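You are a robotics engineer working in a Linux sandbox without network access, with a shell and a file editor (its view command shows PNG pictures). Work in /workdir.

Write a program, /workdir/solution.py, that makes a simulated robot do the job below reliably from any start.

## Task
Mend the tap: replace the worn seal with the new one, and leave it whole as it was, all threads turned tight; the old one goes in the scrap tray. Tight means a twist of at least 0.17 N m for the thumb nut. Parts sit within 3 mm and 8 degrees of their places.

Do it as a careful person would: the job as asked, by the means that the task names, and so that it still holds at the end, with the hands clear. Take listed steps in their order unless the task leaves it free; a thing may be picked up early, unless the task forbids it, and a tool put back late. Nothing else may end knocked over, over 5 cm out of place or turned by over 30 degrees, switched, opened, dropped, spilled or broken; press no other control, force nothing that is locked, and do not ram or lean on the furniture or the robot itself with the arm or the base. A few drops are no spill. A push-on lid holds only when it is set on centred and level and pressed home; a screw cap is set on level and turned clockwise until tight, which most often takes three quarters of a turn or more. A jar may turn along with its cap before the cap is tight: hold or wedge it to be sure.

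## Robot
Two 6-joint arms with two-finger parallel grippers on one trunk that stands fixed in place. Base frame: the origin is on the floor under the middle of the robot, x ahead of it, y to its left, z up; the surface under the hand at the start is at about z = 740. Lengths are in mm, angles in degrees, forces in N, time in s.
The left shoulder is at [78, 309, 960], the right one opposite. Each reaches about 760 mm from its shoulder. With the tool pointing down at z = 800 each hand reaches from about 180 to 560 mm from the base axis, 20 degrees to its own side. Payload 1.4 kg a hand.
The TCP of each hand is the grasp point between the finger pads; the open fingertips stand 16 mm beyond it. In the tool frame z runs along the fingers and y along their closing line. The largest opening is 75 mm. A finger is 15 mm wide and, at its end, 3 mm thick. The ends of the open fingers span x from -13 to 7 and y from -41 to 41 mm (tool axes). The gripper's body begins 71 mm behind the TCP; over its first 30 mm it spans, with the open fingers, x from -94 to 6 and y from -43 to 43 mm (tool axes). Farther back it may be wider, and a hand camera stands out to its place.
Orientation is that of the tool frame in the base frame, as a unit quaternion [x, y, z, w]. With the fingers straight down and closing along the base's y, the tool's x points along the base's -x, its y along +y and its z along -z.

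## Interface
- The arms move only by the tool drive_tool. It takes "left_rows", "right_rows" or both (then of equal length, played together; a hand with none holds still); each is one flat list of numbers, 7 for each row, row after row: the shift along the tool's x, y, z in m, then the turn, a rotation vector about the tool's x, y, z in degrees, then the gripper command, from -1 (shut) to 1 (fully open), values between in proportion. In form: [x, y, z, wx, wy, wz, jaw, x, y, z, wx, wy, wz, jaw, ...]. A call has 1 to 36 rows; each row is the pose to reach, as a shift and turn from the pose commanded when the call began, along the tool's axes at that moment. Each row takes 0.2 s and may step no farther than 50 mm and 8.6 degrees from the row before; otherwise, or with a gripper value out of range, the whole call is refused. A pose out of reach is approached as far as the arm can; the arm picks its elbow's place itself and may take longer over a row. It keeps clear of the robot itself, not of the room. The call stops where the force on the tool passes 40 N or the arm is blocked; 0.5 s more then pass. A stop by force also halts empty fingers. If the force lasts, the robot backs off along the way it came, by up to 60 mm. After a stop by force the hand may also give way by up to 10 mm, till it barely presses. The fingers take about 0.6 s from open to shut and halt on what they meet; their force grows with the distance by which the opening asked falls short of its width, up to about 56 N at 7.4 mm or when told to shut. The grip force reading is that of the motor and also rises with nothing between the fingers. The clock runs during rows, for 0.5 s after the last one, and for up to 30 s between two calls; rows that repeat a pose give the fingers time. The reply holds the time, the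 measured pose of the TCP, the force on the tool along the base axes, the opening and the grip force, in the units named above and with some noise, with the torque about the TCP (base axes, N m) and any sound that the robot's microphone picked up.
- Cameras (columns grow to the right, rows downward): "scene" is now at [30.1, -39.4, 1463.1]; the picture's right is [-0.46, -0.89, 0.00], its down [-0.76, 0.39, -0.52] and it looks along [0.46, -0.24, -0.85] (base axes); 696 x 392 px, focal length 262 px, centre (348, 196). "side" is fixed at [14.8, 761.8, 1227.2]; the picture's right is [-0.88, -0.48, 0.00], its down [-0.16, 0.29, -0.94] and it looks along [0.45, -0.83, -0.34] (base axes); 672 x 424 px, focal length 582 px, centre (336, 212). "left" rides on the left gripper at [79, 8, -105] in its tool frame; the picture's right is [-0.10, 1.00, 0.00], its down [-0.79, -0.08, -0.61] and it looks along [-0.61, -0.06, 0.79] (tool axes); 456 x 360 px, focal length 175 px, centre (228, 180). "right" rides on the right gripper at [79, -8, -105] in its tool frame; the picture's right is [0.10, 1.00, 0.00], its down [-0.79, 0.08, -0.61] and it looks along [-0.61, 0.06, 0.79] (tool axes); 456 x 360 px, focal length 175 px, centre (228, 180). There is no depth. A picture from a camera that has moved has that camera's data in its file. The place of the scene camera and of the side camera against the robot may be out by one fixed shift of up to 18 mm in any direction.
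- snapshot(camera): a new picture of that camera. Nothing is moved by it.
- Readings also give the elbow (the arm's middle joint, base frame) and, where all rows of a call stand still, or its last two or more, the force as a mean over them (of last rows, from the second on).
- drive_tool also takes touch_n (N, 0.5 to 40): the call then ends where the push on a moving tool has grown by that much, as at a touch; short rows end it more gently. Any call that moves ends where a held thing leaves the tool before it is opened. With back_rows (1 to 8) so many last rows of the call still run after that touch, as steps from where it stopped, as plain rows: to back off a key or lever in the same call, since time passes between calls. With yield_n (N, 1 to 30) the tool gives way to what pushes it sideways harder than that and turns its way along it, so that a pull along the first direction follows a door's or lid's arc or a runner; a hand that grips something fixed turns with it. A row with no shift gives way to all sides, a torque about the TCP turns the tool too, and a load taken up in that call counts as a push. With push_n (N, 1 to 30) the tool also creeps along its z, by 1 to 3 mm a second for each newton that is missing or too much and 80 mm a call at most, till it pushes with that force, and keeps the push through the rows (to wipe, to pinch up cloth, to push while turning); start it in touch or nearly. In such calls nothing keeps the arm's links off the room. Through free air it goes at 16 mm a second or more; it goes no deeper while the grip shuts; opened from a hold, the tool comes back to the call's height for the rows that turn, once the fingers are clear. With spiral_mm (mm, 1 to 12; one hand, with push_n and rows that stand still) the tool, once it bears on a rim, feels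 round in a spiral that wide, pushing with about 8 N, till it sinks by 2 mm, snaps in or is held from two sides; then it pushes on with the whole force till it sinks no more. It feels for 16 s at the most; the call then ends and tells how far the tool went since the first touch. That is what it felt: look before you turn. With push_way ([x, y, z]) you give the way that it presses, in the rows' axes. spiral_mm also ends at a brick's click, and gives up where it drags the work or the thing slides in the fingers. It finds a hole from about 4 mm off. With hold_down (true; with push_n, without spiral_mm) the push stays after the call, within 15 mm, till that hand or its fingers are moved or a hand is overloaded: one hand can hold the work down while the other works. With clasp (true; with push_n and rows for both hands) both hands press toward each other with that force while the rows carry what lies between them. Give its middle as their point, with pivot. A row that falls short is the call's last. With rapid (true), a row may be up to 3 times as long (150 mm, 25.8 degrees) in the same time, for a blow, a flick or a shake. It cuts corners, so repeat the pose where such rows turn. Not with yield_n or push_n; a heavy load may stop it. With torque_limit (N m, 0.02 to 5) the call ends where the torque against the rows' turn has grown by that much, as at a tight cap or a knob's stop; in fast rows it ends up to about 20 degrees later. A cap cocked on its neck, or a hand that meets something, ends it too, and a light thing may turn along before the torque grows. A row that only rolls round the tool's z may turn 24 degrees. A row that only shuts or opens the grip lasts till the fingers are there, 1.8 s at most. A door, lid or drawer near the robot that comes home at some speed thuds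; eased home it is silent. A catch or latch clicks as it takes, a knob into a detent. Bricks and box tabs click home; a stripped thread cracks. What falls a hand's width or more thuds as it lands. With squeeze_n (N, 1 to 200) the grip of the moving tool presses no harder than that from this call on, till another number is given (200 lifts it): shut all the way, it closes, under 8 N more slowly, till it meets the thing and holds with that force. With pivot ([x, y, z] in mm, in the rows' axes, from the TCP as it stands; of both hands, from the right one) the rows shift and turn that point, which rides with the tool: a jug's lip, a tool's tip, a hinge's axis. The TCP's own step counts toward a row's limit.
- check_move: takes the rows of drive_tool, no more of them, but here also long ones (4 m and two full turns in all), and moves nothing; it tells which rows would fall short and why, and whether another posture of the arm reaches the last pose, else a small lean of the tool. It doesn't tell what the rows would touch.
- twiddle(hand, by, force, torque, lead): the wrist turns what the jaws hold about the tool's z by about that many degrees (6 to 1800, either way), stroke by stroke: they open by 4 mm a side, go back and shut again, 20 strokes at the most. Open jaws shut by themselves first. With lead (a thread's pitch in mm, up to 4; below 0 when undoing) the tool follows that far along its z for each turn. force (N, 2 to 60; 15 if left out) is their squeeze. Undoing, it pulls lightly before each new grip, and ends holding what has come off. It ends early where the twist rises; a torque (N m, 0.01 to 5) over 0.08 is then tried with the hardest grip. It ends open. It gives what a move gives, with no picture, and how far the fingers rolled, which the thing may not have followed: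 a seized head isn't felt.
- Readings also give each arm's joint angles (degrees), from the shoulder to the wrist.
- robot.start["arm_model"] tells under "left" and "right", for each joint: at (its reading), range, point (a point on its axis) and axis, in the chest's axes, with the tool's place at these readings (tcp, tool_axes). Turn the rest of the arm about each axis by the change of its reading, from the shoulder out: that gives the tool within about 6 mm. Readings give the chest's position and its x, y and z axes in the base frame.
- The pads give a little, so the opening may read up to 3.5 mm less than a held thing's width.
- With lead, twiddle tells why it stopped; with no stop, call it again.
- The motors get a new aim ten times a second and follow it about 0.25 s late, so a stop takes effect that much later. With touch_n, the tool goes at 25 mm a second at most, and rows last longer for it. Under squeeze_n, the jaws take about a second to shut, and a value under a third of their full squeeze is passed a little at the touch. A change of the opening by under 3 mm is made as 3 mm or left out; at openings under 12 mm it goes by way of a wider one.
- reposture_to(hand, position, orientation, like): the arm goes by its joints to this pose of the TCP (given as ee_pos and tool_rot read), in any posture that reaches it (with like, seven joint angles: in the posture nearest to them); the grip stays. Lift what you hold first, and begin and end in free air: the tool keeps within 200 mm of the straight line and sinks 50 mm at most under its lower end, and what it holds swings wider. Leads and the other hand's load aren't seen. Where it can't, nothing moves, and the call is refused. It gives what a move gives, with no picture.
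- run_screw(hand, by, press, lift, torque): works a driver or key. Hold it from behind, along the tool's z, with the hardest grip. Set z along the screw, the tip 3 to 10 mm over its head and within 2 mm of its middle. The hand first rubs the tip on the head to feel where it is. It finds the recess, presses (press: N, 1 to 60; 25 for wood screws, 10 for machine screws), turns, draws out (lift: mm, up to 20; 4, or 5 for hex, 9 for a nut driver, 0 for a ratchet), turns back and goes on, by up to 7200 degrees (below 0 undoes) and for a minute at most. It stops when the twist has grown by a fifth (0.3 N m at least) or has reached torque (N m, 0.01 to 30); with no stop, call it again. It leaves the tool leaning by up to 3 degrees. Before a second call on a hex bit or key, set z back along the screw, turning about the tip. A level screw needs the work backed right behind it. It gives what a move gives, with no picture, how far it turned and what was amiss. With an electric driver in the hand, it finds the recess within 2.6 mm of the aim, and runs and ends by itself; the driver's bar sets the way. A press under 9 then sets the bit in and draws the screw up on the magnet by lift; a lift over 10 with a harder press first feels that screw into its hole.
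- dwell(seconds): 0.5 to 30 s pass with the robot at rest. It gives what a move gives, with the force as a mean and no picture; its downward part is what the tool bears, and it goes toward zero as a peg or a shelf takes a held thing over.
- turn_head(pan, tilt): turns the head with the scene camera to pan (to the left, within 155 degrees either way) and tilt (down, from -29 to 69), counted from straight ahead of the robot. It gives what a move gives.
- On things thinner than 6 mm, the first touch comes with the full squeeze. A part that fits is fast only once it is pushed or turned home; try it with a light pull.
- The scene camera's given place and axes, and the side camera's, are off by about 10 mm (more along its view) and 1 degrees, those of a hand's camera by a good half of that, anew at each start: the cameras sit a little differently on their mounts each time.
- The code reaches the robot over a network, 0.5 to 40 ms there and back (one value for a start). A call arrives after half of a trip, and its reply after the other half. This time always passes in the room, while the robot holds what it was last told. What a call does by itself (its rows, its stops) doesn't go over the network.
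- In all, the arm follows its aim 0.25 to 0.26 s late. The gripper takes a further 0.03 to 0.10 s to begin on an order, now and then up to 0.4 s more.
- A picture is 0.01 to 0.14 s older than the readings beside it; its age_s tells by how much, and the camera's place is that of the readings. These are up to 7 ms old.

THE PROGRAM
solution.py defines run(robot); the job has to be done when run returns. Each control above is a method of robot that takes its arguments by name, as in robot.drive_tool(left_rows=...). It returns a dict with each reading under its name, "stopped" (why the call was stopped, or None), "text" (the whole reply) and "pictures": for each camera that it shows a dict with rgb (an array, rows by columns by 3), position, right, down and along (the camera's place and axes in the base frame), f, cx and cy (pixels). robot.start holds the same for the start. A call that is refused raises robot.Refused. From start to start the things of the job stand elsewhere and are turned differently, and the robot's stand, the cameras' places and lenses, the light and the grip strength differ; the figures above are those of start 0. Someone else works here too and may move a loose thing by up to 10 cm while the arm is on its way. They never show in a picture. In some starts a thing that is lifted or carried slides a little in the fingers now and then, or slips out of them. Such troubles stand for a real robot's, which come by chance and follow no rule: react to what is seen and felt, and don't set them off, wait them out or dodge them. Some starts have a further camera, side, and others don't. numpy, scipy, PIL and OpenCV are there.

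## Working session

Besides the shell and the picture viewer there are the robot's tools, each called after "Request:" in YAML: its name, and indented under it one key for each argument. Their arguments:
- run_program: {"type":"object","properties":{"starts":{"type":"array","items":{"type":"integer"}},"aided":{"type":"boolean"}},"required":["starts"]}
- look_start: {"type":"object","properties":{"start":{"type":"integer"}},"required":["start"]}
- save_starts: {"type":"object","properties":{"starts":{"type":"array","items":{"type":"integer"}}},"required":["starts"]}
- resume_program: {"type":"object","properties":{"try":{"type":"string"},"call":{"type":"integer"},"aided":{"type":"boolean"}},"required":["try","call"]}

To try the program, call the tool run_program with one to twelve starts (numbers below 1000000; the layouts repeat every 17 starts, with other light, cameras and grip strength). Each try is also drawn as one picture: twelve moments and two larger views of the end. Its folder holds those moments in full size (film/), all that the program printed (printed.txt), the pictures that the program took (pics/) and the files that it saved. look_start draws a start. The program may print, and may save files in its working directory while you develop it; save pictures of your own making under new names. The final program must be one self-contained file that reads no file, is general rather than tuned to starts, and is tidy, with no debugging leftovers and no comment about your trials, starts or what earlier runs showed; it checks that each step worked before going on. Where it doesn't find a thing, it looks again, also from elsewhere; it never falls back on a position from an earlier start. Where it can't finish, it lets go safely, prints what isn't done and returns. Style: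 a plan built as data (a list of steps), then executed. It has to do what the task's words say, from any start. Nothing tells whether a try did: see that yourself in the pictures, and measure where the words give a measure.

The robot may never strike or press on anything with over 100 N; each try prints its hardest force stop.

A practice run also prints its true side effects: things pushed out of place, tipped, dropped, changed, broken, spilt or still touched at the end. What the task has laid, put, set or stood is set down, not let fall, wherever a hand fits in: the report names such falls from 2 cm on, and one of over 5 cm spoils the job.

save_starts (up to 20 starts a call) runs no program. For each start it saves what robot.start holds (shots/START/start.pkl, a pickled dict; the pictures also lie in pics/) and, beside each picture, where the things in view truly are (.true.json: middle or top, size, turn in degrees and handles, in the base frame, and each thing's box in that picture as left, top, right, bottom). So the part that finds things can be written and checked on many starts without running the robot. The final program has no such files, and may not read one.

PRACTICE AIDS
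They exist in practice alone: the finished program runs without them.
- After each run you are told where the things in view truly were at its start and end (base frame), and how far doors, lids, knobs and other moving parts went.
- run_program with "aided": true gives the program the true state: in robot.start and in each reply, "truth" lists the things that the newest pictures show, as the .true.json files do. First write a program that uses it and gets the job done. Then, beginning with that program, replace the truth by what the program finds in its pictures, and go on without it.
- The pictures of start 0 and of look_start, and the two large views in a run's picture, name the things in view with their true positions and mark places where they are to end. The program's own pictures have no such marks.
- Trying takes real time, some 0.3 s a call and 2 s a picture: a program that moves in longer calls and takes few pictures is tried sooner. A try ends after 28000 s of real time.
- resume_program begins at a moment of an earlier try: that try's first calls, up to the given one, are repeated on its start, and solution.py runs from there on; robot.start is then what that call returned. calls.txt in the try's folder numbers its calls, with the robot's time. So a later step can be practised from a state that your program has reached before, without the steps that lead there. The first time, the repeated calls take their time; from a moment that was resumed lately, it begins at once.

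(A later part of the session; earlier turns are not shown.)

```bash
def keep(rig, side, pic, view, tag):
    arm = getattr(rig, side, rig.left)
    LOG.append(dict(tag=tag, n=rig.robot.n, side=side, rgb=pic.rgb, read=pic.read, focal=pic.focal, centre=pic.centre, view=view, mount=arm.mount, opening=arm.opening, q=arm.q.copy(), state=rig.state.copy(),
                    parts={k: p.pose.copy() for k, p in rig.parts.items() if p.place is not None}, truth=rig.robot.truth, hands={a.side: (a.pose, a.opening) for a in (rig.left, rig.right)}))
def on_look(rig, pic, pre, n0, arm):
    keep(rig, arm.side, pic, rig.view(arm), STEP[0])
    say(rig, f'look#{len(LOG) - 1}', arm.side[0], 'jump', gap(arm.pose, pre)[:3].round(1), [(round(float(f.score), 2), f.count) for f in pic.fits], 'stand', rig.state[16:].round(1))
def on_locate(rig, r, pre, n0, part, pic, view, guess, spread):
    if sys._getframe(2).f_code.co_name == 'search': return
    T, score = r
    if LOG and LOG[-1]['rgb'] is pic.rgb: LOG[-1]['parts'][part.name] = T
    say(rig, '  ', part.name, T[:3, 3].round(1), rotvec(T).round(1), 'moved', gap(T, guess)[:3].round(1), 'score', round(score, 2), true_of(rig, part, T))
def on_search(rig, r, pre, n0, part, pic, view): say(rig, 'SEARCH', part.name, r[0] is not None and r[0][:3, 3].round(1), round(r[1], 2), true_of(rig, part, r[0]))
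def on_settle(arm, r, pre, n0, goal, within, height, yaw=2, point=(0, 0, 0), **k):
    o = pose(point); say(arm.rig, '   settle', r, arm.robot.n - n0, 'from', gap(pre @ o, goal @ o)[:3].round(1), 'to', gap(arm.pose @ o, goal @ o).round(1))
def on_move(arm, r, pre, n0, *poses, **k): say(arm.rig, '   move', arm.side[0], poses[-1][:3, 3].round(0), 'miss', gap(arm.pose, poses[-1]).round(1), 'F', arm.force, 'load', arm.load)
def on_send(arm, r, pre, n0, commands, jaws, **o):
    RAW.append(dict(side=arm.side, n=arm.robot.n, cmds=np.array(commands), q=arm.q.copy(), way=arm.way.copy(), force=arm.force, torque=arm.torque, opening=arm.opening, trail=arm.trail.copy(), load=arm.load, pose=arm.pose))
def on_play(th, r, pre, n0, legs, **o):
    a = th.arm; say(th.rig, '   stroke', gap(a.pose, th.hand(legs[-1][2])).round(1), a.opening, a.robot.last[a.side + '_grip_force'], 'Tz', a.torque[2], 'z', round(th.nut.place[2, 3], 1))
def on_plan(rig, r, pre, n0, part, *a, **k): say(rig, 'PLAN', part.name, r and (r[0].side, 'yaw', round(yaw_of(part.pose @ r[1])), 'tilt', round(180 - lean_of(r[1])), 'goal', r[2][:3, 3], round(yaw_of(r[2])), 'hand yaw', round(yaw_of(r[2] @ r[1]))))
import sys
STEP = ['']
wrap(Rig, 'look', on_look); wrap(Rig, 'locate', on_locate); wrap(Rig, 'search', on_search); wrap(Arm, 'settle', on_settle); wrap(Arm, 'move', on_move); wrap(Arm, 'send', on_send); wrap(Thread, 'play', on_play); wrap(Hands, 'plan', on_plan)
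wrap(Arm, 'grip', lambda arm, r, pre, n0, jaw, **k: say(arm.rig, '   grip', jaw, arm.opening, arm.robot.last[arm.side + '_grip_force'], 'shift', gap(arm.pose, pre)[:3].round(1)))
wrap(Arm, 'dip', lambda arm, r, pre, n0, d: say(arm.rig, '   DIP', round(d, 1), gap(arm.pose, pre).round(1), 'F', arm.force))
wrap(Rig, 'calibrate', lambda rig, f, pre, n0, arm, pic: (keep(rig, arm.side, pic, rig.view(arm), 'cal'), say(rig, 'mount', gap(inv(arm.mount_read) @ arm.mount, np.eye(4)), round(f.score, 2))))
wrap(Hands, 'overview', lambda rig, r, pre, n0, *a, **k: (keep(rig, 'scene', r[0], r[1], 'overview'), say(rig, 'overview', (r[0].read @ r[1])[:3, 3], rotvec(r[0].read @ r[1]))))
def checkpoint(rig, k):
    S = dict(k=k, state=rig.state, spread=rig.spread, n=rig.robot.n, arms={a.side: {k: v for k, v in vars(a).items() if k not in ('rig', 'robot')} for a in (rig.left, rig.right)},
             parts={k: dict(place=p.place, holder=p.holder and getattr(p.holder, 'side', 'stand')) for k, p in rig.parts.items()}, start={k: v for k, v in rig.robot.start.items()if k != 'pictures'})
    pickle.dump(S, open(f'ck_{k}.pkl', 'wb'))
def restore(spy):
    S = pickle.loads(base64.b64decode(BLOB)); Arm0 = Arm.__init__
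    def init(a, rig, side, index): vars(a).update(S['arms'][side]); a.rig, a.robot = rig, rig.robot
    Arm.__init__ = init; spy.start = S['start']; rig = Mender(spy); spy.n = S['n']; rig.spread = S['spread']; rig.believe(S['state'])
    for k, d in S['parts'].items():
        if k != 'stand': rig.parts[k].place, rig.parts[k].holder = d['place'], d['holder'] and getattr(rig, d['holder'])
    return rig, S['k']
def run(robot):
    spy = Spy(robot); t0 = time.time()
    rig, first = restore(spy) if 'BLOB' in globals() else (Mender(spy), 0)
    try:
        for k, (action, name) in list(enumerate(PLAN))[first:globals().get('LAST', 99)]:
            checkpoint(rig, k); STEP[0] = f'{action} {name}'; say(rig, '=====', k, action, name, 'real', round(time.time() - t0))
            rig.attempt(action, name) if hasattr(rig, 'attempt') else getattr(rig, action)(rig.parts.get(name))
        checkpoint(rig, k + 1)
        if 'extra' in globals(): extra(rig)
    except Exception: print(traceback.format_exc()[-700:])
    finally:
        pickle.dump(LOG, open('log.pkl', 'wb')); pickle.dump(RAW, open('raw.pkl', 'wb')); say(rig, 'END real', round(time.time() - t0)); print('.' * 3000)
EOF
cat > build.sh <<'EOF'
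#!/bin/bash
# usage: build.sh extra files...
cd /workdir; cat src/[a-z]_*.py "$@" > solution.py; python3 -m py_compile solution.py
EOF
python3 - <<'EOF'
s = open('/workdir/dev/load.py').read()
s = s.replace("[a-e]_*.py", "[a-z]_*.py")
a = s.index("def overlay")
s = s[:a] + '''def solids_of(k): return KINDS['nut' if 'nut' in k else k].solids
def overlay(e):
    pic = topic(e); v = e['view']
    G = [(BOARD, v)] + [(solids_of(k), v @ T) for k, T in e['parts'].items() if T is not None] + [(fingers(o), v @ T) for T, o in e['hands'].values()]
    return [outline(pic, g[0], g[1], [h for h in G if h is not g]) for g in G]
'''
open('/workdir/dev/load.py', 'w').write(s)
EOF
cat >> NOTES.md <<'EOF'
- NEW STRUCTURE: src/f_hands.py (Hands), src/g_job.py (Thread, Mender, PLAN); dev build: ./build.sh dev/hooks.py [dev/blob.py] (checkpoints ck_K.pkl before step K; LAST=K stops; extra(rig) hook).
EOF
cat > dev/t10.py <<'EOF'
from load import *
import time
class R:
    def __init__(s, start): s.start = start
    def turn_head(s, **k): pass
    def snapshot(s, camera): return s.start
for k in range(17):
    st = pickle.load(open(f'/workdir/shots/{k}/start.pkl', 'rb')); m = Mender(R(st))
    import json
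    tr = {}
    for f in glob.glob(f'/workdir/shots/{k}/pics/*.true.json'):
        j = json.load(open(f)); j = j['things'] if isinstance(j, dict) and 'things' in j else j
        for t in j: tr[t['name']] = t
    c = np.array(tr['green parts board']['centre'])
    try:
        pic, view = m.overview(); b = pic.read @ view; m.state[12:16] = *b[:3, 3], yaw_of(b); T, sc = m.search(m.parts['new seal'], pic, view)
        print(k, (b[:3, 3] - c - (0, 0, 6)).round(), rotvec(b).round(1), round(sc, 2), T is not None and (T[:2, 3] - np.array(tr['new seal']['centre'])[:2] + c[:2]).round(), end=' | ')
    except Trouble as e: print(k, e, end=' | ')
    m.state[12:16] = c[0], c[1], 752, 0
    m.parts['new seal'].put(flat(*(np.array(tr['new seal']['centre']) - c)[:2]), None)
    t0 = time.time(); out = []
    for n in ('left nut', 'right nut'):
        th = Thread(m, m.parts[n]); sp = m.parking(m.parts[n])(th.arm)[0]; m.parts[n].put(sp, None); out.append(f'{th.tilt} {sp[:2, 3].astype(int)}')
    def sh(part, r):
        if r is None: out.append(part.name + ' NONE'); return
        out.append(f"{part.name[:4]} {r[0].side[0]} y{yaw_of(part.pose @ r[1]):.0f} t{180 - lean_of(r[1]):.0f} {r[2][:2, 3].round().astype(int)}/{yaw_of(r[2]):.0f}")
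    for n in ('flange', 'body'):
        p = m.parts[n]; r = m.plan(p, m.parking(p)); sh(p, r)
        if r: p.put(r[2], None)
    p = m.parts['worn seal']; r = m.plan(p, lambda a: [raised(m.parts['tray'].pose, 4)], into=m.parts['tray']); sh(p, r)
    print(' ; '.join(out), f'{time.time() - t0:.0f}s')
EOF
cd dev && python3 t10.py
```

```text
0 [-2.  8. -7.] [-0.2  1.7 -0.1] 0.82 [-3.  0.] | 20 [-30 135] ; 20 [ -30 -150] ; flan l y-40 t25 [ 30 165]/-0 ; body l y-90 t25 [-30 270]/-0 ; worn r y46 t20 [   0 -265]/-48 9s
1 [18. -2.  5.] [-0.5 -0.   0.6] 0.87 [-4.  1.] | 20 [-30 135] ; 32 [ -30 -150] ; flan l y-26 t20 [ 30 165]/-0 ; body l y-90 t20 [-45 285]/90 ; worn l y-71 t40 [   0 -265]/22 2s
2 [ 25. -19.  -7.] [ 0.1  1.2 -0.3] 0.34 [-139. -535.] | 20 [-30 135] ; 20 [ -30 -150] ; flan r y31 t30 [-75 210]/-0 ; body NONE ; worn seal NONE 3s
3 [ 11.  -0. -11.] [-0.4  0.6 -0.2] 0.35 [-170.   94.] | 20 [-30 135] ; 20 [ -30 -150] ; flan l y-31 t20 [-75 210]/-0 ; body l y-90 t20 [  0 270]/-0 ; worn r y55 t20 [   0 -265]/-44 1s
4 [-7. -7. 10.] [-0.2  1.1  0.9] 0.44 [ -98. -323.] | 20 [-30 135] ; 32 [ -30 -150] ; flan l y-26 t20 [-75 210]/-0 ; body l y-90 t20 [ 15 300]/90 ; worn l y-71 t40 [   0 -265]/22 2s
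5 [-1. -5. -4.] [0.1 0.6 0.8] 0.5 [-20.  22.] | 20 [-30 135] ; 32 [ -30 -150] ; flan l y-26 t20 [ 30 165]/-0 ; body l y-90 t20 [ 15 300]/90 ; worn l y-71 t40 [   0 -265]/22 2s
6 [  6. -27.  -1.] [-0.   1.3 -0.9] 0.82 [-3.  1.] | 20 [-30 135] ; 20 [ -30 -150] ; flan l y-40 t25 [ 30 165]/-0 ; body l y-90 t25 [ 15 300]/90 ; worn r y46 t20 [   0 -265]/-48 8s
7 [-7. -9. -2.] [0.1 1.4 0.4] 0.81 [-2.  1.] | 20 [-30 135] ; 20 [ -30 -150] ; flan l y-40 t20 [-75 210]/-0 ; body l y-90 t20 [ 15 300]/90 ; worn r y55 t20 [   0 -265]/-49 1s
8 [ 10. -12.  24.] [ 0.1 -1.3  0.1] 0.0 False | 20 [-30 135] ; 30 [ -30 -150] ; flan l y-28 t20 [ 30 165]/-0 ; body l y-90 t25 [-30 270]/-0 ; worn r y82 t40 [   0 -265]/-72 1s
9 [16.  2. 16.] [ 0.8  0.8 -1.9] 0.28 [-163.   75.] | 20 [-30 135] ; 44 [ -30 -150] ; flan l y-23 t20 [-75 210]/-0 ; body l y-90 t20 [  0 300]/90 ; worn r y71 t40 [   0 -265]/-55 2s
10 [  9. -12.   7.] [ 0.3  1.1 -0.6] 0.89 [-5.  1.] | 20 [-30 135] ; 32 [ -30 -150] ; flan l y-28 t20 [ 30 165]/-0 ; body l y-90 t25 [-15 300]/90 ; worn r y82 t40 [   0 -265]/-72 2s
11 [ 11. -11.  12.] [-0.4  0.5  0.8] 0.73 [-2.  2.] | 20 [-75 135] ; 20 [ -30 -150] ; flan l y-35 t20 [-60 225]/-0 ; body l y-90 t20 [ 75 195]/-0 ; worn r y59 t20 [   0 -265]/-46 1s
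12 [ 10. -13.  -7.] [0.1 1.2 0.5] 0.4 [   2. -540.] | 20 [-30 135] ; 20 [ -30 -150] ; flan l y-35 t20 [ 30 165]/-0 ; body l y-90 t20 [-30 300]/90 ; worn r y59 t20 [   0 -265]/-46 1s
13 [ 1. 11.  8.] [ 0.3 -0.7 -0.1] 0.74 [-4. -4.] | 20 [-30 135] ; 32 [ -30 -150] ; flan l y-26 t20 [ 30 165]/-0 ; body l y-90 t20 [-30 255]/-0 ; worn l y-71 t40 [   0 -265]/22 2s
14 [ 0. -1.  1.] [-0.1  0.8  0.2] 0.54 [-10. 135.] | 20 [-15 135] ; 20 [ -30 -150] ; flan l y-40 t25 [ 45 165]/-0 ; body l y-90 t25 [-15 240]/-0 ; worn r y46 t20 [   0 -265]/-48 9s
15 [12.  9.  7.] [0.2 0.9 0.5] 0.55 [-16.  -2.] | 20 [-45 135] ; 20 [ -30 -150] ; flan l y-31 t20 [ 60 165]/-0 ; body l y-90 t20 [-75 240]/-0 ; worn r y55 t20 [   0 -265]/-44 1s
16 [11. 12. 10.] [ 0.5  0.9 -0.7] 0.7 [6. 7.] | 20 [-30 135] ; 20 [ -30 -150] ; flan l y-29 t20 [-75 210]/-0 ; body l y-90 t20 [ 15 300]/90 ; worn l y-74 t30 [   0 -265]/22 1s
```

```bash
cd /workdir && ls -la src dev && wc -l src/*.py
```

```text
dev:
total 28372
drwxr-xr-x 2 agent agent     4096 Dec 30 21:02 .
drwxr-xr-x 9 agent agent     4096 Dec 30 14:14 ..
-rw-r--r-- 1 agent agent    10390 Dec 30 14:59 blob.py
-rwxr-xr-x 1 agent agent      187 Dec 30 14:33 blob.sh
-rw-r--r-- 1 agent agent     2778 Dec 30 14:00 bundle.py
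-rw-r--r-- 1 agent agent     3859 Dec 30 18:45 common.py
-rw-r--r-- 1 agent agent     1677 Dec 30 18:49 d1.py
-rw-r--r-- 1 agent agent     3331 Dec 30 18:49 d2.py
-rw-r--r-- 1 agent agent     1605 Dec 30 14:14 dbg.py
-rw-r--r-- 1 agent agent     2764 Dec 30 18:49 dims.py
-rw-r--r-- 1 agent agent     2414 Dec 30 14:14 exp1.py
-rw-r--r-- 1 agent agent     1353 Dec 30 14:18 exp2.py
-rw-r--r-- 1 agent agent     1172 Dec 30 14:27 exp3.py
-rw-r--r-- 1 agent agent     3379 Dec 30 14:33 exp4.py
-rw-r--r-- 1 agent agent     3250 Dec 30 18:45 exp5.py
-rw-r--r-- 1 agent agent     9123 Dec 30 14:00 geo.py
-rw-r--r-- 1 agent agent     7209 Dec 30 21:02 hooks.py
-rw-r--r-- 1 agent agent     1775 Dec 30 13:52 kin.py
-rw-r--r-- 1 agent agent     2286 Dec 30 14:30 kin2.py
-rw-r--r-- 1 agent agent     3457 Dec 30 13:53 lib0.py
-rw-r--r-- 1 agent agent     1886 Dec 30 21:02 load.py
-rw-r--r-- 1 agent agent      672 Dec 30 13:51 mont.py
-rw-r--r-- 1 agent agent      478 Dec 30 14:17 show.py
-rw-r--r-- 1 agent agent     1798 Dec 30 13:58 t1.py
-rw-r--r-- 1 agent agent     1828 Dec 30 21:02 t10.py
-rw-r--r-- 1 agent agent      830 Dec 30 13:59 t2.py
-rw-r--r-- 1 agent agent     1832 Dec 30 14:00 t3.py
-rw-r--r-- 1 agent agent     2893 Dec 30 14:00 t4.py
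-rw-r--r-- 1 agent agent     1445 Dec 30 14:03 t5.py
-rw-r--r-- 1 agent agent     1214 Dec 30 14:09 t6.py
-rw-r--r-- 1 agent agent      808 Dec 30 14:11 t7.py
-rw-r--r-- 1 agent agent 28898474 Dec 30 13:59 v1.pkl
-rw-r--r-- 1 agent agent     1145 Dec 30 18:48 zoom.py

src:
total 76
drwxr-xr-x 2 agent agent  4096 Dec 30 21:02 .
drwxr-xr-x 9 agent agent  4096 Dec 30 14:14 ..
-rw-r--r-- 1 agent agent  2703 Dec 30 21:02 a_geo.py
-rw-r--r-- 1 agent agent  7807 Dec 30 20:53 b_shapes.py
-rw-r--r-- 1 agent agent  6645 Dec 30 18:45 c_vision.py
-rw-r--r-- 1 agent agent 12183 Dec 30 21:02 d_arm.py
-rw-r--r-- 1 agent agent  9299 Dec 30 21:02 e_rig.py
-rw-r--r-- 1 agent agent 11986 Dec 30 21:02 f_hands.py
-rw-r--r-- 1 agent agent  8627 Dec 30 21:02 g_job.py
  103 src/a_geo.py
  156 src/b_shapes.py
  138 src/c_vision.py
  252 src/d_arm.py
  195 src/e_rig.py
  245 src/f_hands.py
  202 src/g_job.py
 1291 total
```

```bash
cd /workdir && cat src/a_geo.py src/b_shapes.py
```

```text
"""Mend the filling tap: strip it down to the seal, swap the seal, build it up again and tighten it.

Lengths are in mm and angles in degrees. The work is planned in the stand's frame: its origin lies on the
board under the middle of the tap, z is up, the studs stand along y and the lever is on the side of -x.
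The arms are soft and misread their place, so every pose that matters comes from the hand cameras, by
fitting the edges of simple solids to the pictures.
"""
import itertools
from dataclasses import dataclass

import cv2
import numpy as np
from scipy.ndimage import gaussian_filter1d
from scipy.spatial.transform import Rotation


class Trouble(Exception):
    """A step did not work."""


# ---------------------------------------------------------------- poses

UP = np.array([0.0, 0.0, 1.0])


def pose(p=(0, 0, 0), R=None):
    T = np.eye(4)
    T[:3, 3] = p
    if R is not None:
        T[:3, :3] = R
    return T


def inv(T):
    return pose(-T[:3, :3].T @ T[:3, 3], T[:3, :3].T)


def apply(T, P):
    return np.asarray(P, float) @ T[:3, :3].T + T[:3, 3]


def rot(v):
    return cv2.Rodrigues(np.radians(np.asarray(v, float)))[0]


def rotvec(R):
    return Rotation.from_matrix(R[:3, :3]).as_rotvec(degrees=True)


def nudge(T, d, about=None):
    """T turned by d[3:] about a point and shifted by d[:3], all in the outer frame."""
    about = T[:3, 3] if about is None else np.asarray(about, float)
    R = rot(d[3:])
    return pose(R @ (T[:3, 3] - about) + about + d[:3], R @ T[:3, :3])


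def gap(A, B):
    """The nudge that takes B to A."""
    return np.r_[A[:3, 3] - B[:3, 3], rotvec(A[:3, :3] @ B[:3, :3].T)]


def between(poses, step, turn):
    """Poses along straight lines from the first of them through the others, in steps no longer than these."""
    for A, B in zip(poses, poses[1:]):
        d = gap(B, A)
        pieces = int(max(norm(d[:3]) / step, norm(d[3:]) / turn)) + 1
        yield from (nudge(A, d * (k + 1) / pieces) for k in range(pieces))


def raised(T, dz):
    return pose(T[:3, 3] + dz * UP, T[:3, :3])


def flat(x, y, z=0.0, yaw=0.0):
    return pose((x, y, z), rot(yaw * UP))


def yaw_of(T):
    return np.degrees(np.arctan2(-T[0, 1], T[1, 1]))


def lean_of(T):
    return np.degrees(np.arccos(np.clip(T[2, 2], -1, 1)))


def hand_pose(point, yaw, tilt):
    """The fingers down at a point, closing level, reaching out by tilt toward the heading yaw."""
    return pose(point, rot(yaw * UP) @ rot((0, 180 - tilt, 0)))


def wrapped(angle):
    return (angle + 180) % 360 - 180


def both(R):
    """A turn of axes, for shifts and turns alike."""
    return np.kron(np.eye(2), R[:3, :3])


def norm(v):
    return np.linalg.norm(v, axis=-1)


# ---------------------------------------------------------------- shapes

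def oblong(hx, hy, r=0.0, at=(0, 0), n=5):
    corners = np.array([(1, 1), (-1, 1), (-1, -1), (1, -1)], float)
    if r == 0:
        return corners * (hx, hy) + at
    arcs = np.radians(90 * np.arange(4)[:, None] + np.linspace(0, 90, n))
    rounded = (corners * (hx - r, hy - r))[:, None] + r * np.stack([np.cos(arcs), np.sin(arcs)], -1)
    return rounded.reshape(-1, 2) + at


def disc(r, at=(0, 0), n=32):
    a = np.arange(n) * 2 * np.pi / n
    return np.c_[np.cos(a), np.sin(a)] * r * (0.5 + 0.5 / np.cos(np.pi / n)) + at


class Solid:
    """A convex prism or frustum. cue tells how its outline looks in a picture, crease how its inner edges do."""

    def __init__(self, outline, z0, z1, cue=None, crease=None, top=None, T=None, step=3.0, foot=True, rim=True,
                 name=''):
        self.cue, self.crease, self.name = cue, crease, name
        n = len(outline)
        lo = np.c_[outline, np.full(n, z0)]
        hi = np.c_[outline if top is None else top, np.full(n, z1)]
        after = np.roll(np.arange(n), -1)
        sides = np.cross(lo[after] - lo, hi - lo)
        normals = np.vstack([sides / norm(sides)[:, None], UP, -UP])
        anchors = np.vstack([lo, hi[0], lo[0]])
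        edges = [(hi[i], hi[after[i]], i, n) for i in range(n) if rim]
        edges += [(lo[i], lo[after[i]], i, n + 1) for i in range(n) if foot]
        edges += [(lo[i], hi[i], (i - 1) % n, i) for i in range(n) if z1 - z0 > 3]
        points, tangents, faces = [], [], []
        for a, b, face, other in edges:
            k = max(1, round(norm(b - a) / step))
            points.append(a + (b - a) * ((np.arange(k) + 0.5) / k)[:, None])
            tangents += [(b - a) / norm(b - a)] * k
            faces += [(face, other)] * k
        T = np.eye(4) if T is None else T
        self.points, self.corners = apply(T, np.vstack(points)), apply(T, np.vstack([lo, hi]))
        self.tangents, self.normals = np.array(tangents) @ T[:3, :3].T, normals @ T[:3, :3].T
        self.faces = np.array(faces)
        self.offsets = (self.normals * apply(T, anchors)).sum(1)
        self.sharp = (self.normals[self.faces[:, 0]] * self.normals[self.faces[:, 1]]).sum(1) < 0.6
        self.middle = self.corners.mean(0)
        self.radius = norm(self.corners - self.middle).max()

    def hides(self, eye, P, margin=-0.3):
        """Which of the points P lie behind this solid, grown by margin, as seen from eye."""
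        hidden = np.zeros(len(P), bool)
        rays = P - eye
        near = norm(np.cross(rays, self.middle - eye)) < (self.radius + 3 + margin) * norm(rays)
        slope = rays[near] @ self.normals.T
        with np.errstate(divide='ignore', invalid='ignore'):
            t = (self.offsets + margin - self.normals @ eye) / slope
        enter, leave = np.where(slope < 0, t, -np.inf).max(1), np.where(slope > 0, t, np.inf).min(1)
        hidden[near] = (enter < leave) & (enter < 1) & (leave > 0)
        return hidden

    def distance(self, P):
        return (P @ self.normals.T - self.offsets).max(1)


def spot(r, z, cue, at=(0, 0), name=''):
    """A round mark or opening in a top face."""
    return Solid(disc(r, at, 24), z - 0.1, z + 0.01, cue, foot=False, name=name)


STUDS = [(0, 46.0), (0, -46.0)]
STUD_TOP = 104.0
SIDEWAYS = pose(R=rot((0, -90, 0)))

BOARD = [Solid(oblong(130, 350), -12, 0, 'green', step=10, name='board')]
STAND = [
    Solid(oblong(55.2, 75.2, 3.5, n=3), 2.8, 16, 'on green', name='base'),
    Solid(oblong(5, 40.4, at=(-43.1, 0)), 17.9, 18, 'light', 'light', foot=False, name='label'),
    Solid(disc(16), 16, 36),
    Solid(oblong(23.2, 56.2, 8), 36, 46.1, 'any', 'any', name='low'),
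    Solid(disc(21.5), 46, 48),
    *(Solid(disc(2.8, at, 12), 48, STUD_TOP, 'any', foot=False, name='stud') for at in STUDS),
]
TRAY = [Solid(oblong(40.9, 49.9, 9), 0, 27.5, 'red', top=oblong(45.5, 54.5, 9), name='tray')]
NUT = [Solid(disc(7, n=12), 0, 5), Solid(disc(12.2), 5, 16, 'any', rim=False, name='knurl'),
       spot(12.1, 16, 'brass', name='top'), spot(3, 16, 'dark', name='spot')]
FLANGE = [
    Solid(oblong(23.2, 56.2, 8), 0.7, 9.7, 'any', 'any', name='plate'),
    Solid(disc(14), 9, 14, 'any', foot=False, name='collar'),
    Solid(disc(9), 14, 58, 'any', foot=False, name='nozzle'),
    *(spot(3.1, 9.7, 'dark', at, name='hole') for at in STUDS),
]
BODY = [
    Solid(disc(23.5), 0, 34.4, 'any', 'any', foot=False, name='cyl'),
    spot(7.1, 34.4, 'dark', name='bore'),
    Solid(disc(7, (18.5, 0), 12), 20, 28.5, T=SIDEWAYS),
    Solid(disc(5.5, (18.5, 0), 6), 28.5, 34.5, T=SIDEWAYS),
    Solid(oblong(1, 19, at=(-29.5, -11)), 11.5, 25.9, 'any', name='arm'),
    Solid(oblong(2.8, 29.1, at=(-29.5, -58.4)), 10.8, 26.8, 'red', name='lever'),
    *(Solid(oblong(9, 16.5, 4, at=(0, y), n=3), 9.6, 25.7, 'any', 'any', name='ear') for y in (39.7, -39.7)),
    *(Solid(disc(7, at, 20), 0, 34.3, 'any', 'any', foot=False, name='sleeve') for at in STUDS),
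    *(spot(3.6, 34.3, 'dark', at, name='hole') for at in STUDS),
]
NEW_SEAL = [Solid(disc(18.1), 0, 11.6, 'any', 'any', name='ring'), spot(9.5, 11.6, 'any', name='bore')]
WORN_SEAL = [Solid(disc(18.1), 0, 11.6, 'brass', 'any', foot=False, name='ring'), spot(9.5, 11.6, 'any', name='bore')]

# The hand's frame has the tool's axes and lies at the middle of the pads' ends, a little past the TCP.
PADS = pose((-4, 0, 9))
# Sections of a finger in the tool's frame: z, back x, front x, thickness.
FINGER = [(16, -7.5, 2.9, 2.5), (8, -15.3, 3.0, 4.2), (-2, -22.8, 3.2, 5.7), (-14, -30.1, 3.3, 8.5),
          (-30, -38.8, 3.5, 15.3), (-50, -70.0, 3.8, 23.4), (-66, -90.0, 4.0, 30.0)]


def fingers(opening):
    solids = []
    for side in (1, -1):
        cuts = [oblong((front - back) / 2, t / 2, at=((front + back) / 2, side * (opening + t) / 2))
                for _, back, front, t in FINGER]
        for i in range(len(FINGER) - 1):
            solids.append(Solid(cuts[i + 1], FINGER[i + 1][0], FINGER[i][0], 'dark' if i < 4 else None, top=cuts[i],
                                T=inv(PADS), step=1.5, foot=False, rim=i == 0))
    return solids + [Solid(oblong(52, 62, at=(-44, 0)), -130, -58, T=inv(PADS), step=15)]


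def hand_cloud(opening):
    """Points all over the fingers, the front of the gripper and the camera, in the hand's frame."""
    sections = np.array(FINGER[::-1])
    points = []
    for z in np.linspace(-66, 16, 22):
        back, front, t = (np.interp(z, sections[:, 0], column) for column in sections[:, 1:].T)
        points += [(x, side * (opening / 2 + y), z) for x in np.linspace(back, front, int((front - back) / 6) + 2)
                   for y in (0, t / 2, t) for side in (1, -1)]
    points += itertools.product(range(-96, 9, 8), range(-64, 65, 8), [-68])
    points += itertools.product(range(55, 112, 8), range(-32, 33, 8), range(-135, -86, 12))
    return apply(inv(PADS), points)


class Relief:
    """The height of what stands on the board, with each thing grown sideways by a margin."""

    def __init__(self, parts, margin):
        self.height = np.zeros((400, 600), np.float32)
        blocks = [apply(part.pose, solid.corners) for part in parts for solid in part.solids]
        for corners in sorted(blocks, key=lambda c: c[:, 2].max()):
            cv2.fillConvexPoly(self.height, cv2.convexHull(self.cells(corners)[:, ::-1].copy()), corners[:, 2].max())
        self.height = cv2.dilate(self.height, cv2.getStructuringElement(cv2.MORPH_ELLIPSE, (margin + 1,) * 2))

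    def cells(self, P):
        size = np.array(self.height.shape)
        return np.clip(np.rint(P[:, :2] / 2 + size // 2), 0, size - 1).astype(np.int32)

    def under(self, P):
        return self.height[tuple(self.cells(P).T)]

    def room(self, P):
        return (P[:, 2] - self.under(P)).min()
```

```bash
cd /workdir && cat src/c_vision.py
```

```text
# ---------------------------------------------------------------- pictures

# Weights of red, green and blue that fall from the inside of an outline to its outside.
CUES = {'green': (-0.5, 1, -0.5), 'on green': (0.5, -1, 0.5), 'red': (1, -0.7, -0.3), 'brass': (0.8, 0.1, -0.9),
        'light': (0.4, 0.3, 0.3), 'dark': (-0.4, -0.3, -0.3)}


class Picture:
    def __init__(self, data):
        self.rgb = np.asarray(data['rgb'])
        self.image = self.rgb.astype(np.float32)
        self.focal = float(data['f'])
        self.centre = np.array([data['cx'], data['cy']], float) - 0.5
        axes = np.column_stack([data['right'], data['down'], data['along']])
        self.read = pose(data['position'], Rotation.from_matrix(axes).as_matrix())
        self.size = np.array(self.rgb.shape[1::-1])

    def project(self, P):
        return self.focal * P[..., :2] / np.maximum(P[..., 2:], 1e-3) + self.centre

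    def ray(self, uv):
        uv = np.asarray(uv, float)
        return np.concatenate([(uv - self.centre) / self.focal, np.ones(uv.shape[:-1] + (1,))], -1)

    def shows(self, P, margin=3):
        uv = self.project(P)
        return (P[..., 2] > 25) & (uv > margin).all(-1) & (uv < self.size - 1 - margin).all(-1)

    def sample(self, uv):
        uv = uv.astype(np.float32)
        return cv2.remap(self.image, uv[..., 0], uv[..., 1], cv2.INTER_CUBIC, borderMode=cv2.BORDER_REPLICATE)


def unhidden(P, groups, margin):
    """Which points of the camera's frame no solid hides; groups holds (solids, pose in the camera's frame)."""
    free = np.ones(len(P), bool)
    for solids, T in groups:
        back = inv(T)
        local = apply(back, P)
        for solid in solids:
            free[free] = ~solid.hides(back[:3, 3], local[free], margin)
    return free


def outline(pic, solids, T, others=()):
    """The edge points that a thing at T in the camera's frame shows, with their outward normals in the picture."""
    eye = inv(T)[:3, 3]
    points, tangents, middles, cues, who = [], [], [], [], []
    for solid in solids:
        front = (solid.normals @ eye > solid.offsets)[solid.faces]
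        for chosen, cue in ((front[:, 0] != front[:, 1], solid.cue), (front.all(1) & solid.sharp, solid.crease)):
            if cue:
                points.append(solid.points[chosen])
                tangents.append(solid.tangents[chosen])
                middles.append(np.tile(solid.middle, (chosen.sum(), 1)))
                cues += [cue] * chosen.sum()
                who += [solid.name] * chosen.sum()
    points = np.vstack(points)
    P = apply(T, points)
    seen = pic.shows(P)
    seen[seen] = unhidden(P[seen], [(solids, T)], -0.3)
    seen[seen] = unhidden(P[seen], others, 0.8)
    planes = np.cross(P, np.vstack(tangents) @ T[:3, :3].T)
    planes *= -np.sign((planes * apply(T, np.vstack(middles))).sum(1))[:, None]
    edges = dict(point=points, uv=pic.project(P), cue=np.array(cues), who=np.array(who),
                 normal=planes[:, :2] / np.maximum(norm(planes[:, :2]), 1e-9)[:, None])
    return {key: value[seen] for key, value in edges.items()}


def seek(pic, edges, reach):
    """How far along each normal the likeliest edge lies, in pixels, and how clear it is (0 to 1)."""
    t = np.arange(-reach - 2, reach + 2.01, 0.5)
    line = edges['uv'][:, None] + edges['normal'][:, None] * t[:, None]
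    along = (edges['normal'][:, ::-1] * (1, -1))[:, None]
    profile = sum(pic.sample(line + k * along) for k in (-1, 0, 1)) / 3
    fall = -2 * gaussian_filter1d(profile, 1.3, axis=1, order=1)
    strength = norm(fall) / 1.7
    for cue, weights in CUES.items():
        strength[edges['cue'] == cue] = fall[edges['cue'] == cue] @ weights
    strength = strength[:, 3:-3] / np.sqrt(np.maximum(profile.mean((1, 2)), 25) / 100)[:, None]
    t, mid = t[4:-4], strength[:, 1:-1]
    peak = (mid >= strength[:, :-2]) & (mid > strength[:, 2:]) & (mid > 2)
    merit = np.where(peak, np.sqrt(np.abs(mid)) * np.exp(-0.5 * (t / (0.8 * reach)) ** 2), 0)
    best, rows = merit.argmax(1), np.arange(len(merit))
    a, b, c = (strength[rows, best + k] for k in range(3))
    found = merit.max(1) > 0
    offset = t[best] + 0.25 * (a - c) / np.minimum(a - 2 * b + c, -1e-6)
    return np.where(found, offset, 0), np.where(found, np.minimum(b / 8, 1), 0)


def sensitivity(pic, P, normals, about):
    """How far each edge point moves along its normal for a nudge about a point."""
    g = np.c_[normals, -(normals * P[:, :2]).sum(1) / P[:, 2]] * (pic.focal / P[:, 2:])
    return np.c_[g, np.radians(np.cross(P - about, g))]


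class Fit:
    """The pose of a thing in a camera's frame, from its edges and from a guess with the covariance spread.

    Nudges are taken about the thing's origin. score is the share of its visible edges that were found.
    """

    def __init__(self, pic, solids, guess, spread, others=()):
        self.T, self.score, self.gain = guess, 0.0, np.zeros((6, 6))
        edges = outline(pic, solids, guess, others)
        self.count = len(edges['uv'])
        if self.count < 8:
            return
        J = sensitivity(pic, apply(guess, edges['point']), edges['normal'], guess[:3, 3])
        doubt = 3 * np.sqrt(np.percentile((J @ spread * J).sum(1), 80))
        belief = np.linalg.inv(spread)
        for reach in [r for r in (30, 22, 16, 11, 8, 6, 4) if r < doubt] + [3, 3, 2, 2]:
            edges = outline(pic, solids, self.T, others)
            coloured = edges['cue'] != 'any'
            if reach > 5 and coloured.sum() > 20:
                edges = {key: value[coloured] for key, value in edges.items()}
            if len(edges['uv']) < 8:
                self.score = 0.0
                return
            offset, clear = seek(pic, edges, reach)
            goal = edges['uv'] + edges['normal'] * offset[:, None]
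            for scale in reach * np.array([0.5, 0.35, 0.25, 0.25]):
                P = apply(self.T, edges['point'])
                miss = ((goal - pic.project(P)) * edges['normal']).sum(1)
                J = sensitivity(pic, P, edges['normal'], self.T[:3, 3])
                weight = 0.25 * clear / (scale * (1 + (miss / scale) ** 2)) ** 2
                self.gain = J.T @ (J * weight[:, None])
                pull = J.T @ (weight * miss) + belief @ gap(guess, self.T)
                self.T = nudge(self.T, np.linalg.solve(self.gain + belief, pull))
            self.score = np.mean((clear > 0.3) & (np.abs(miss) < 0.8))
            self.count = len(miss)


def spread_of(sigmas, axes):
    """The covariance of a nudge with these errors along and about the given axes."""
    return both(axes) @ np.diag(np.square(sigmas)) @ both(axes).T
```

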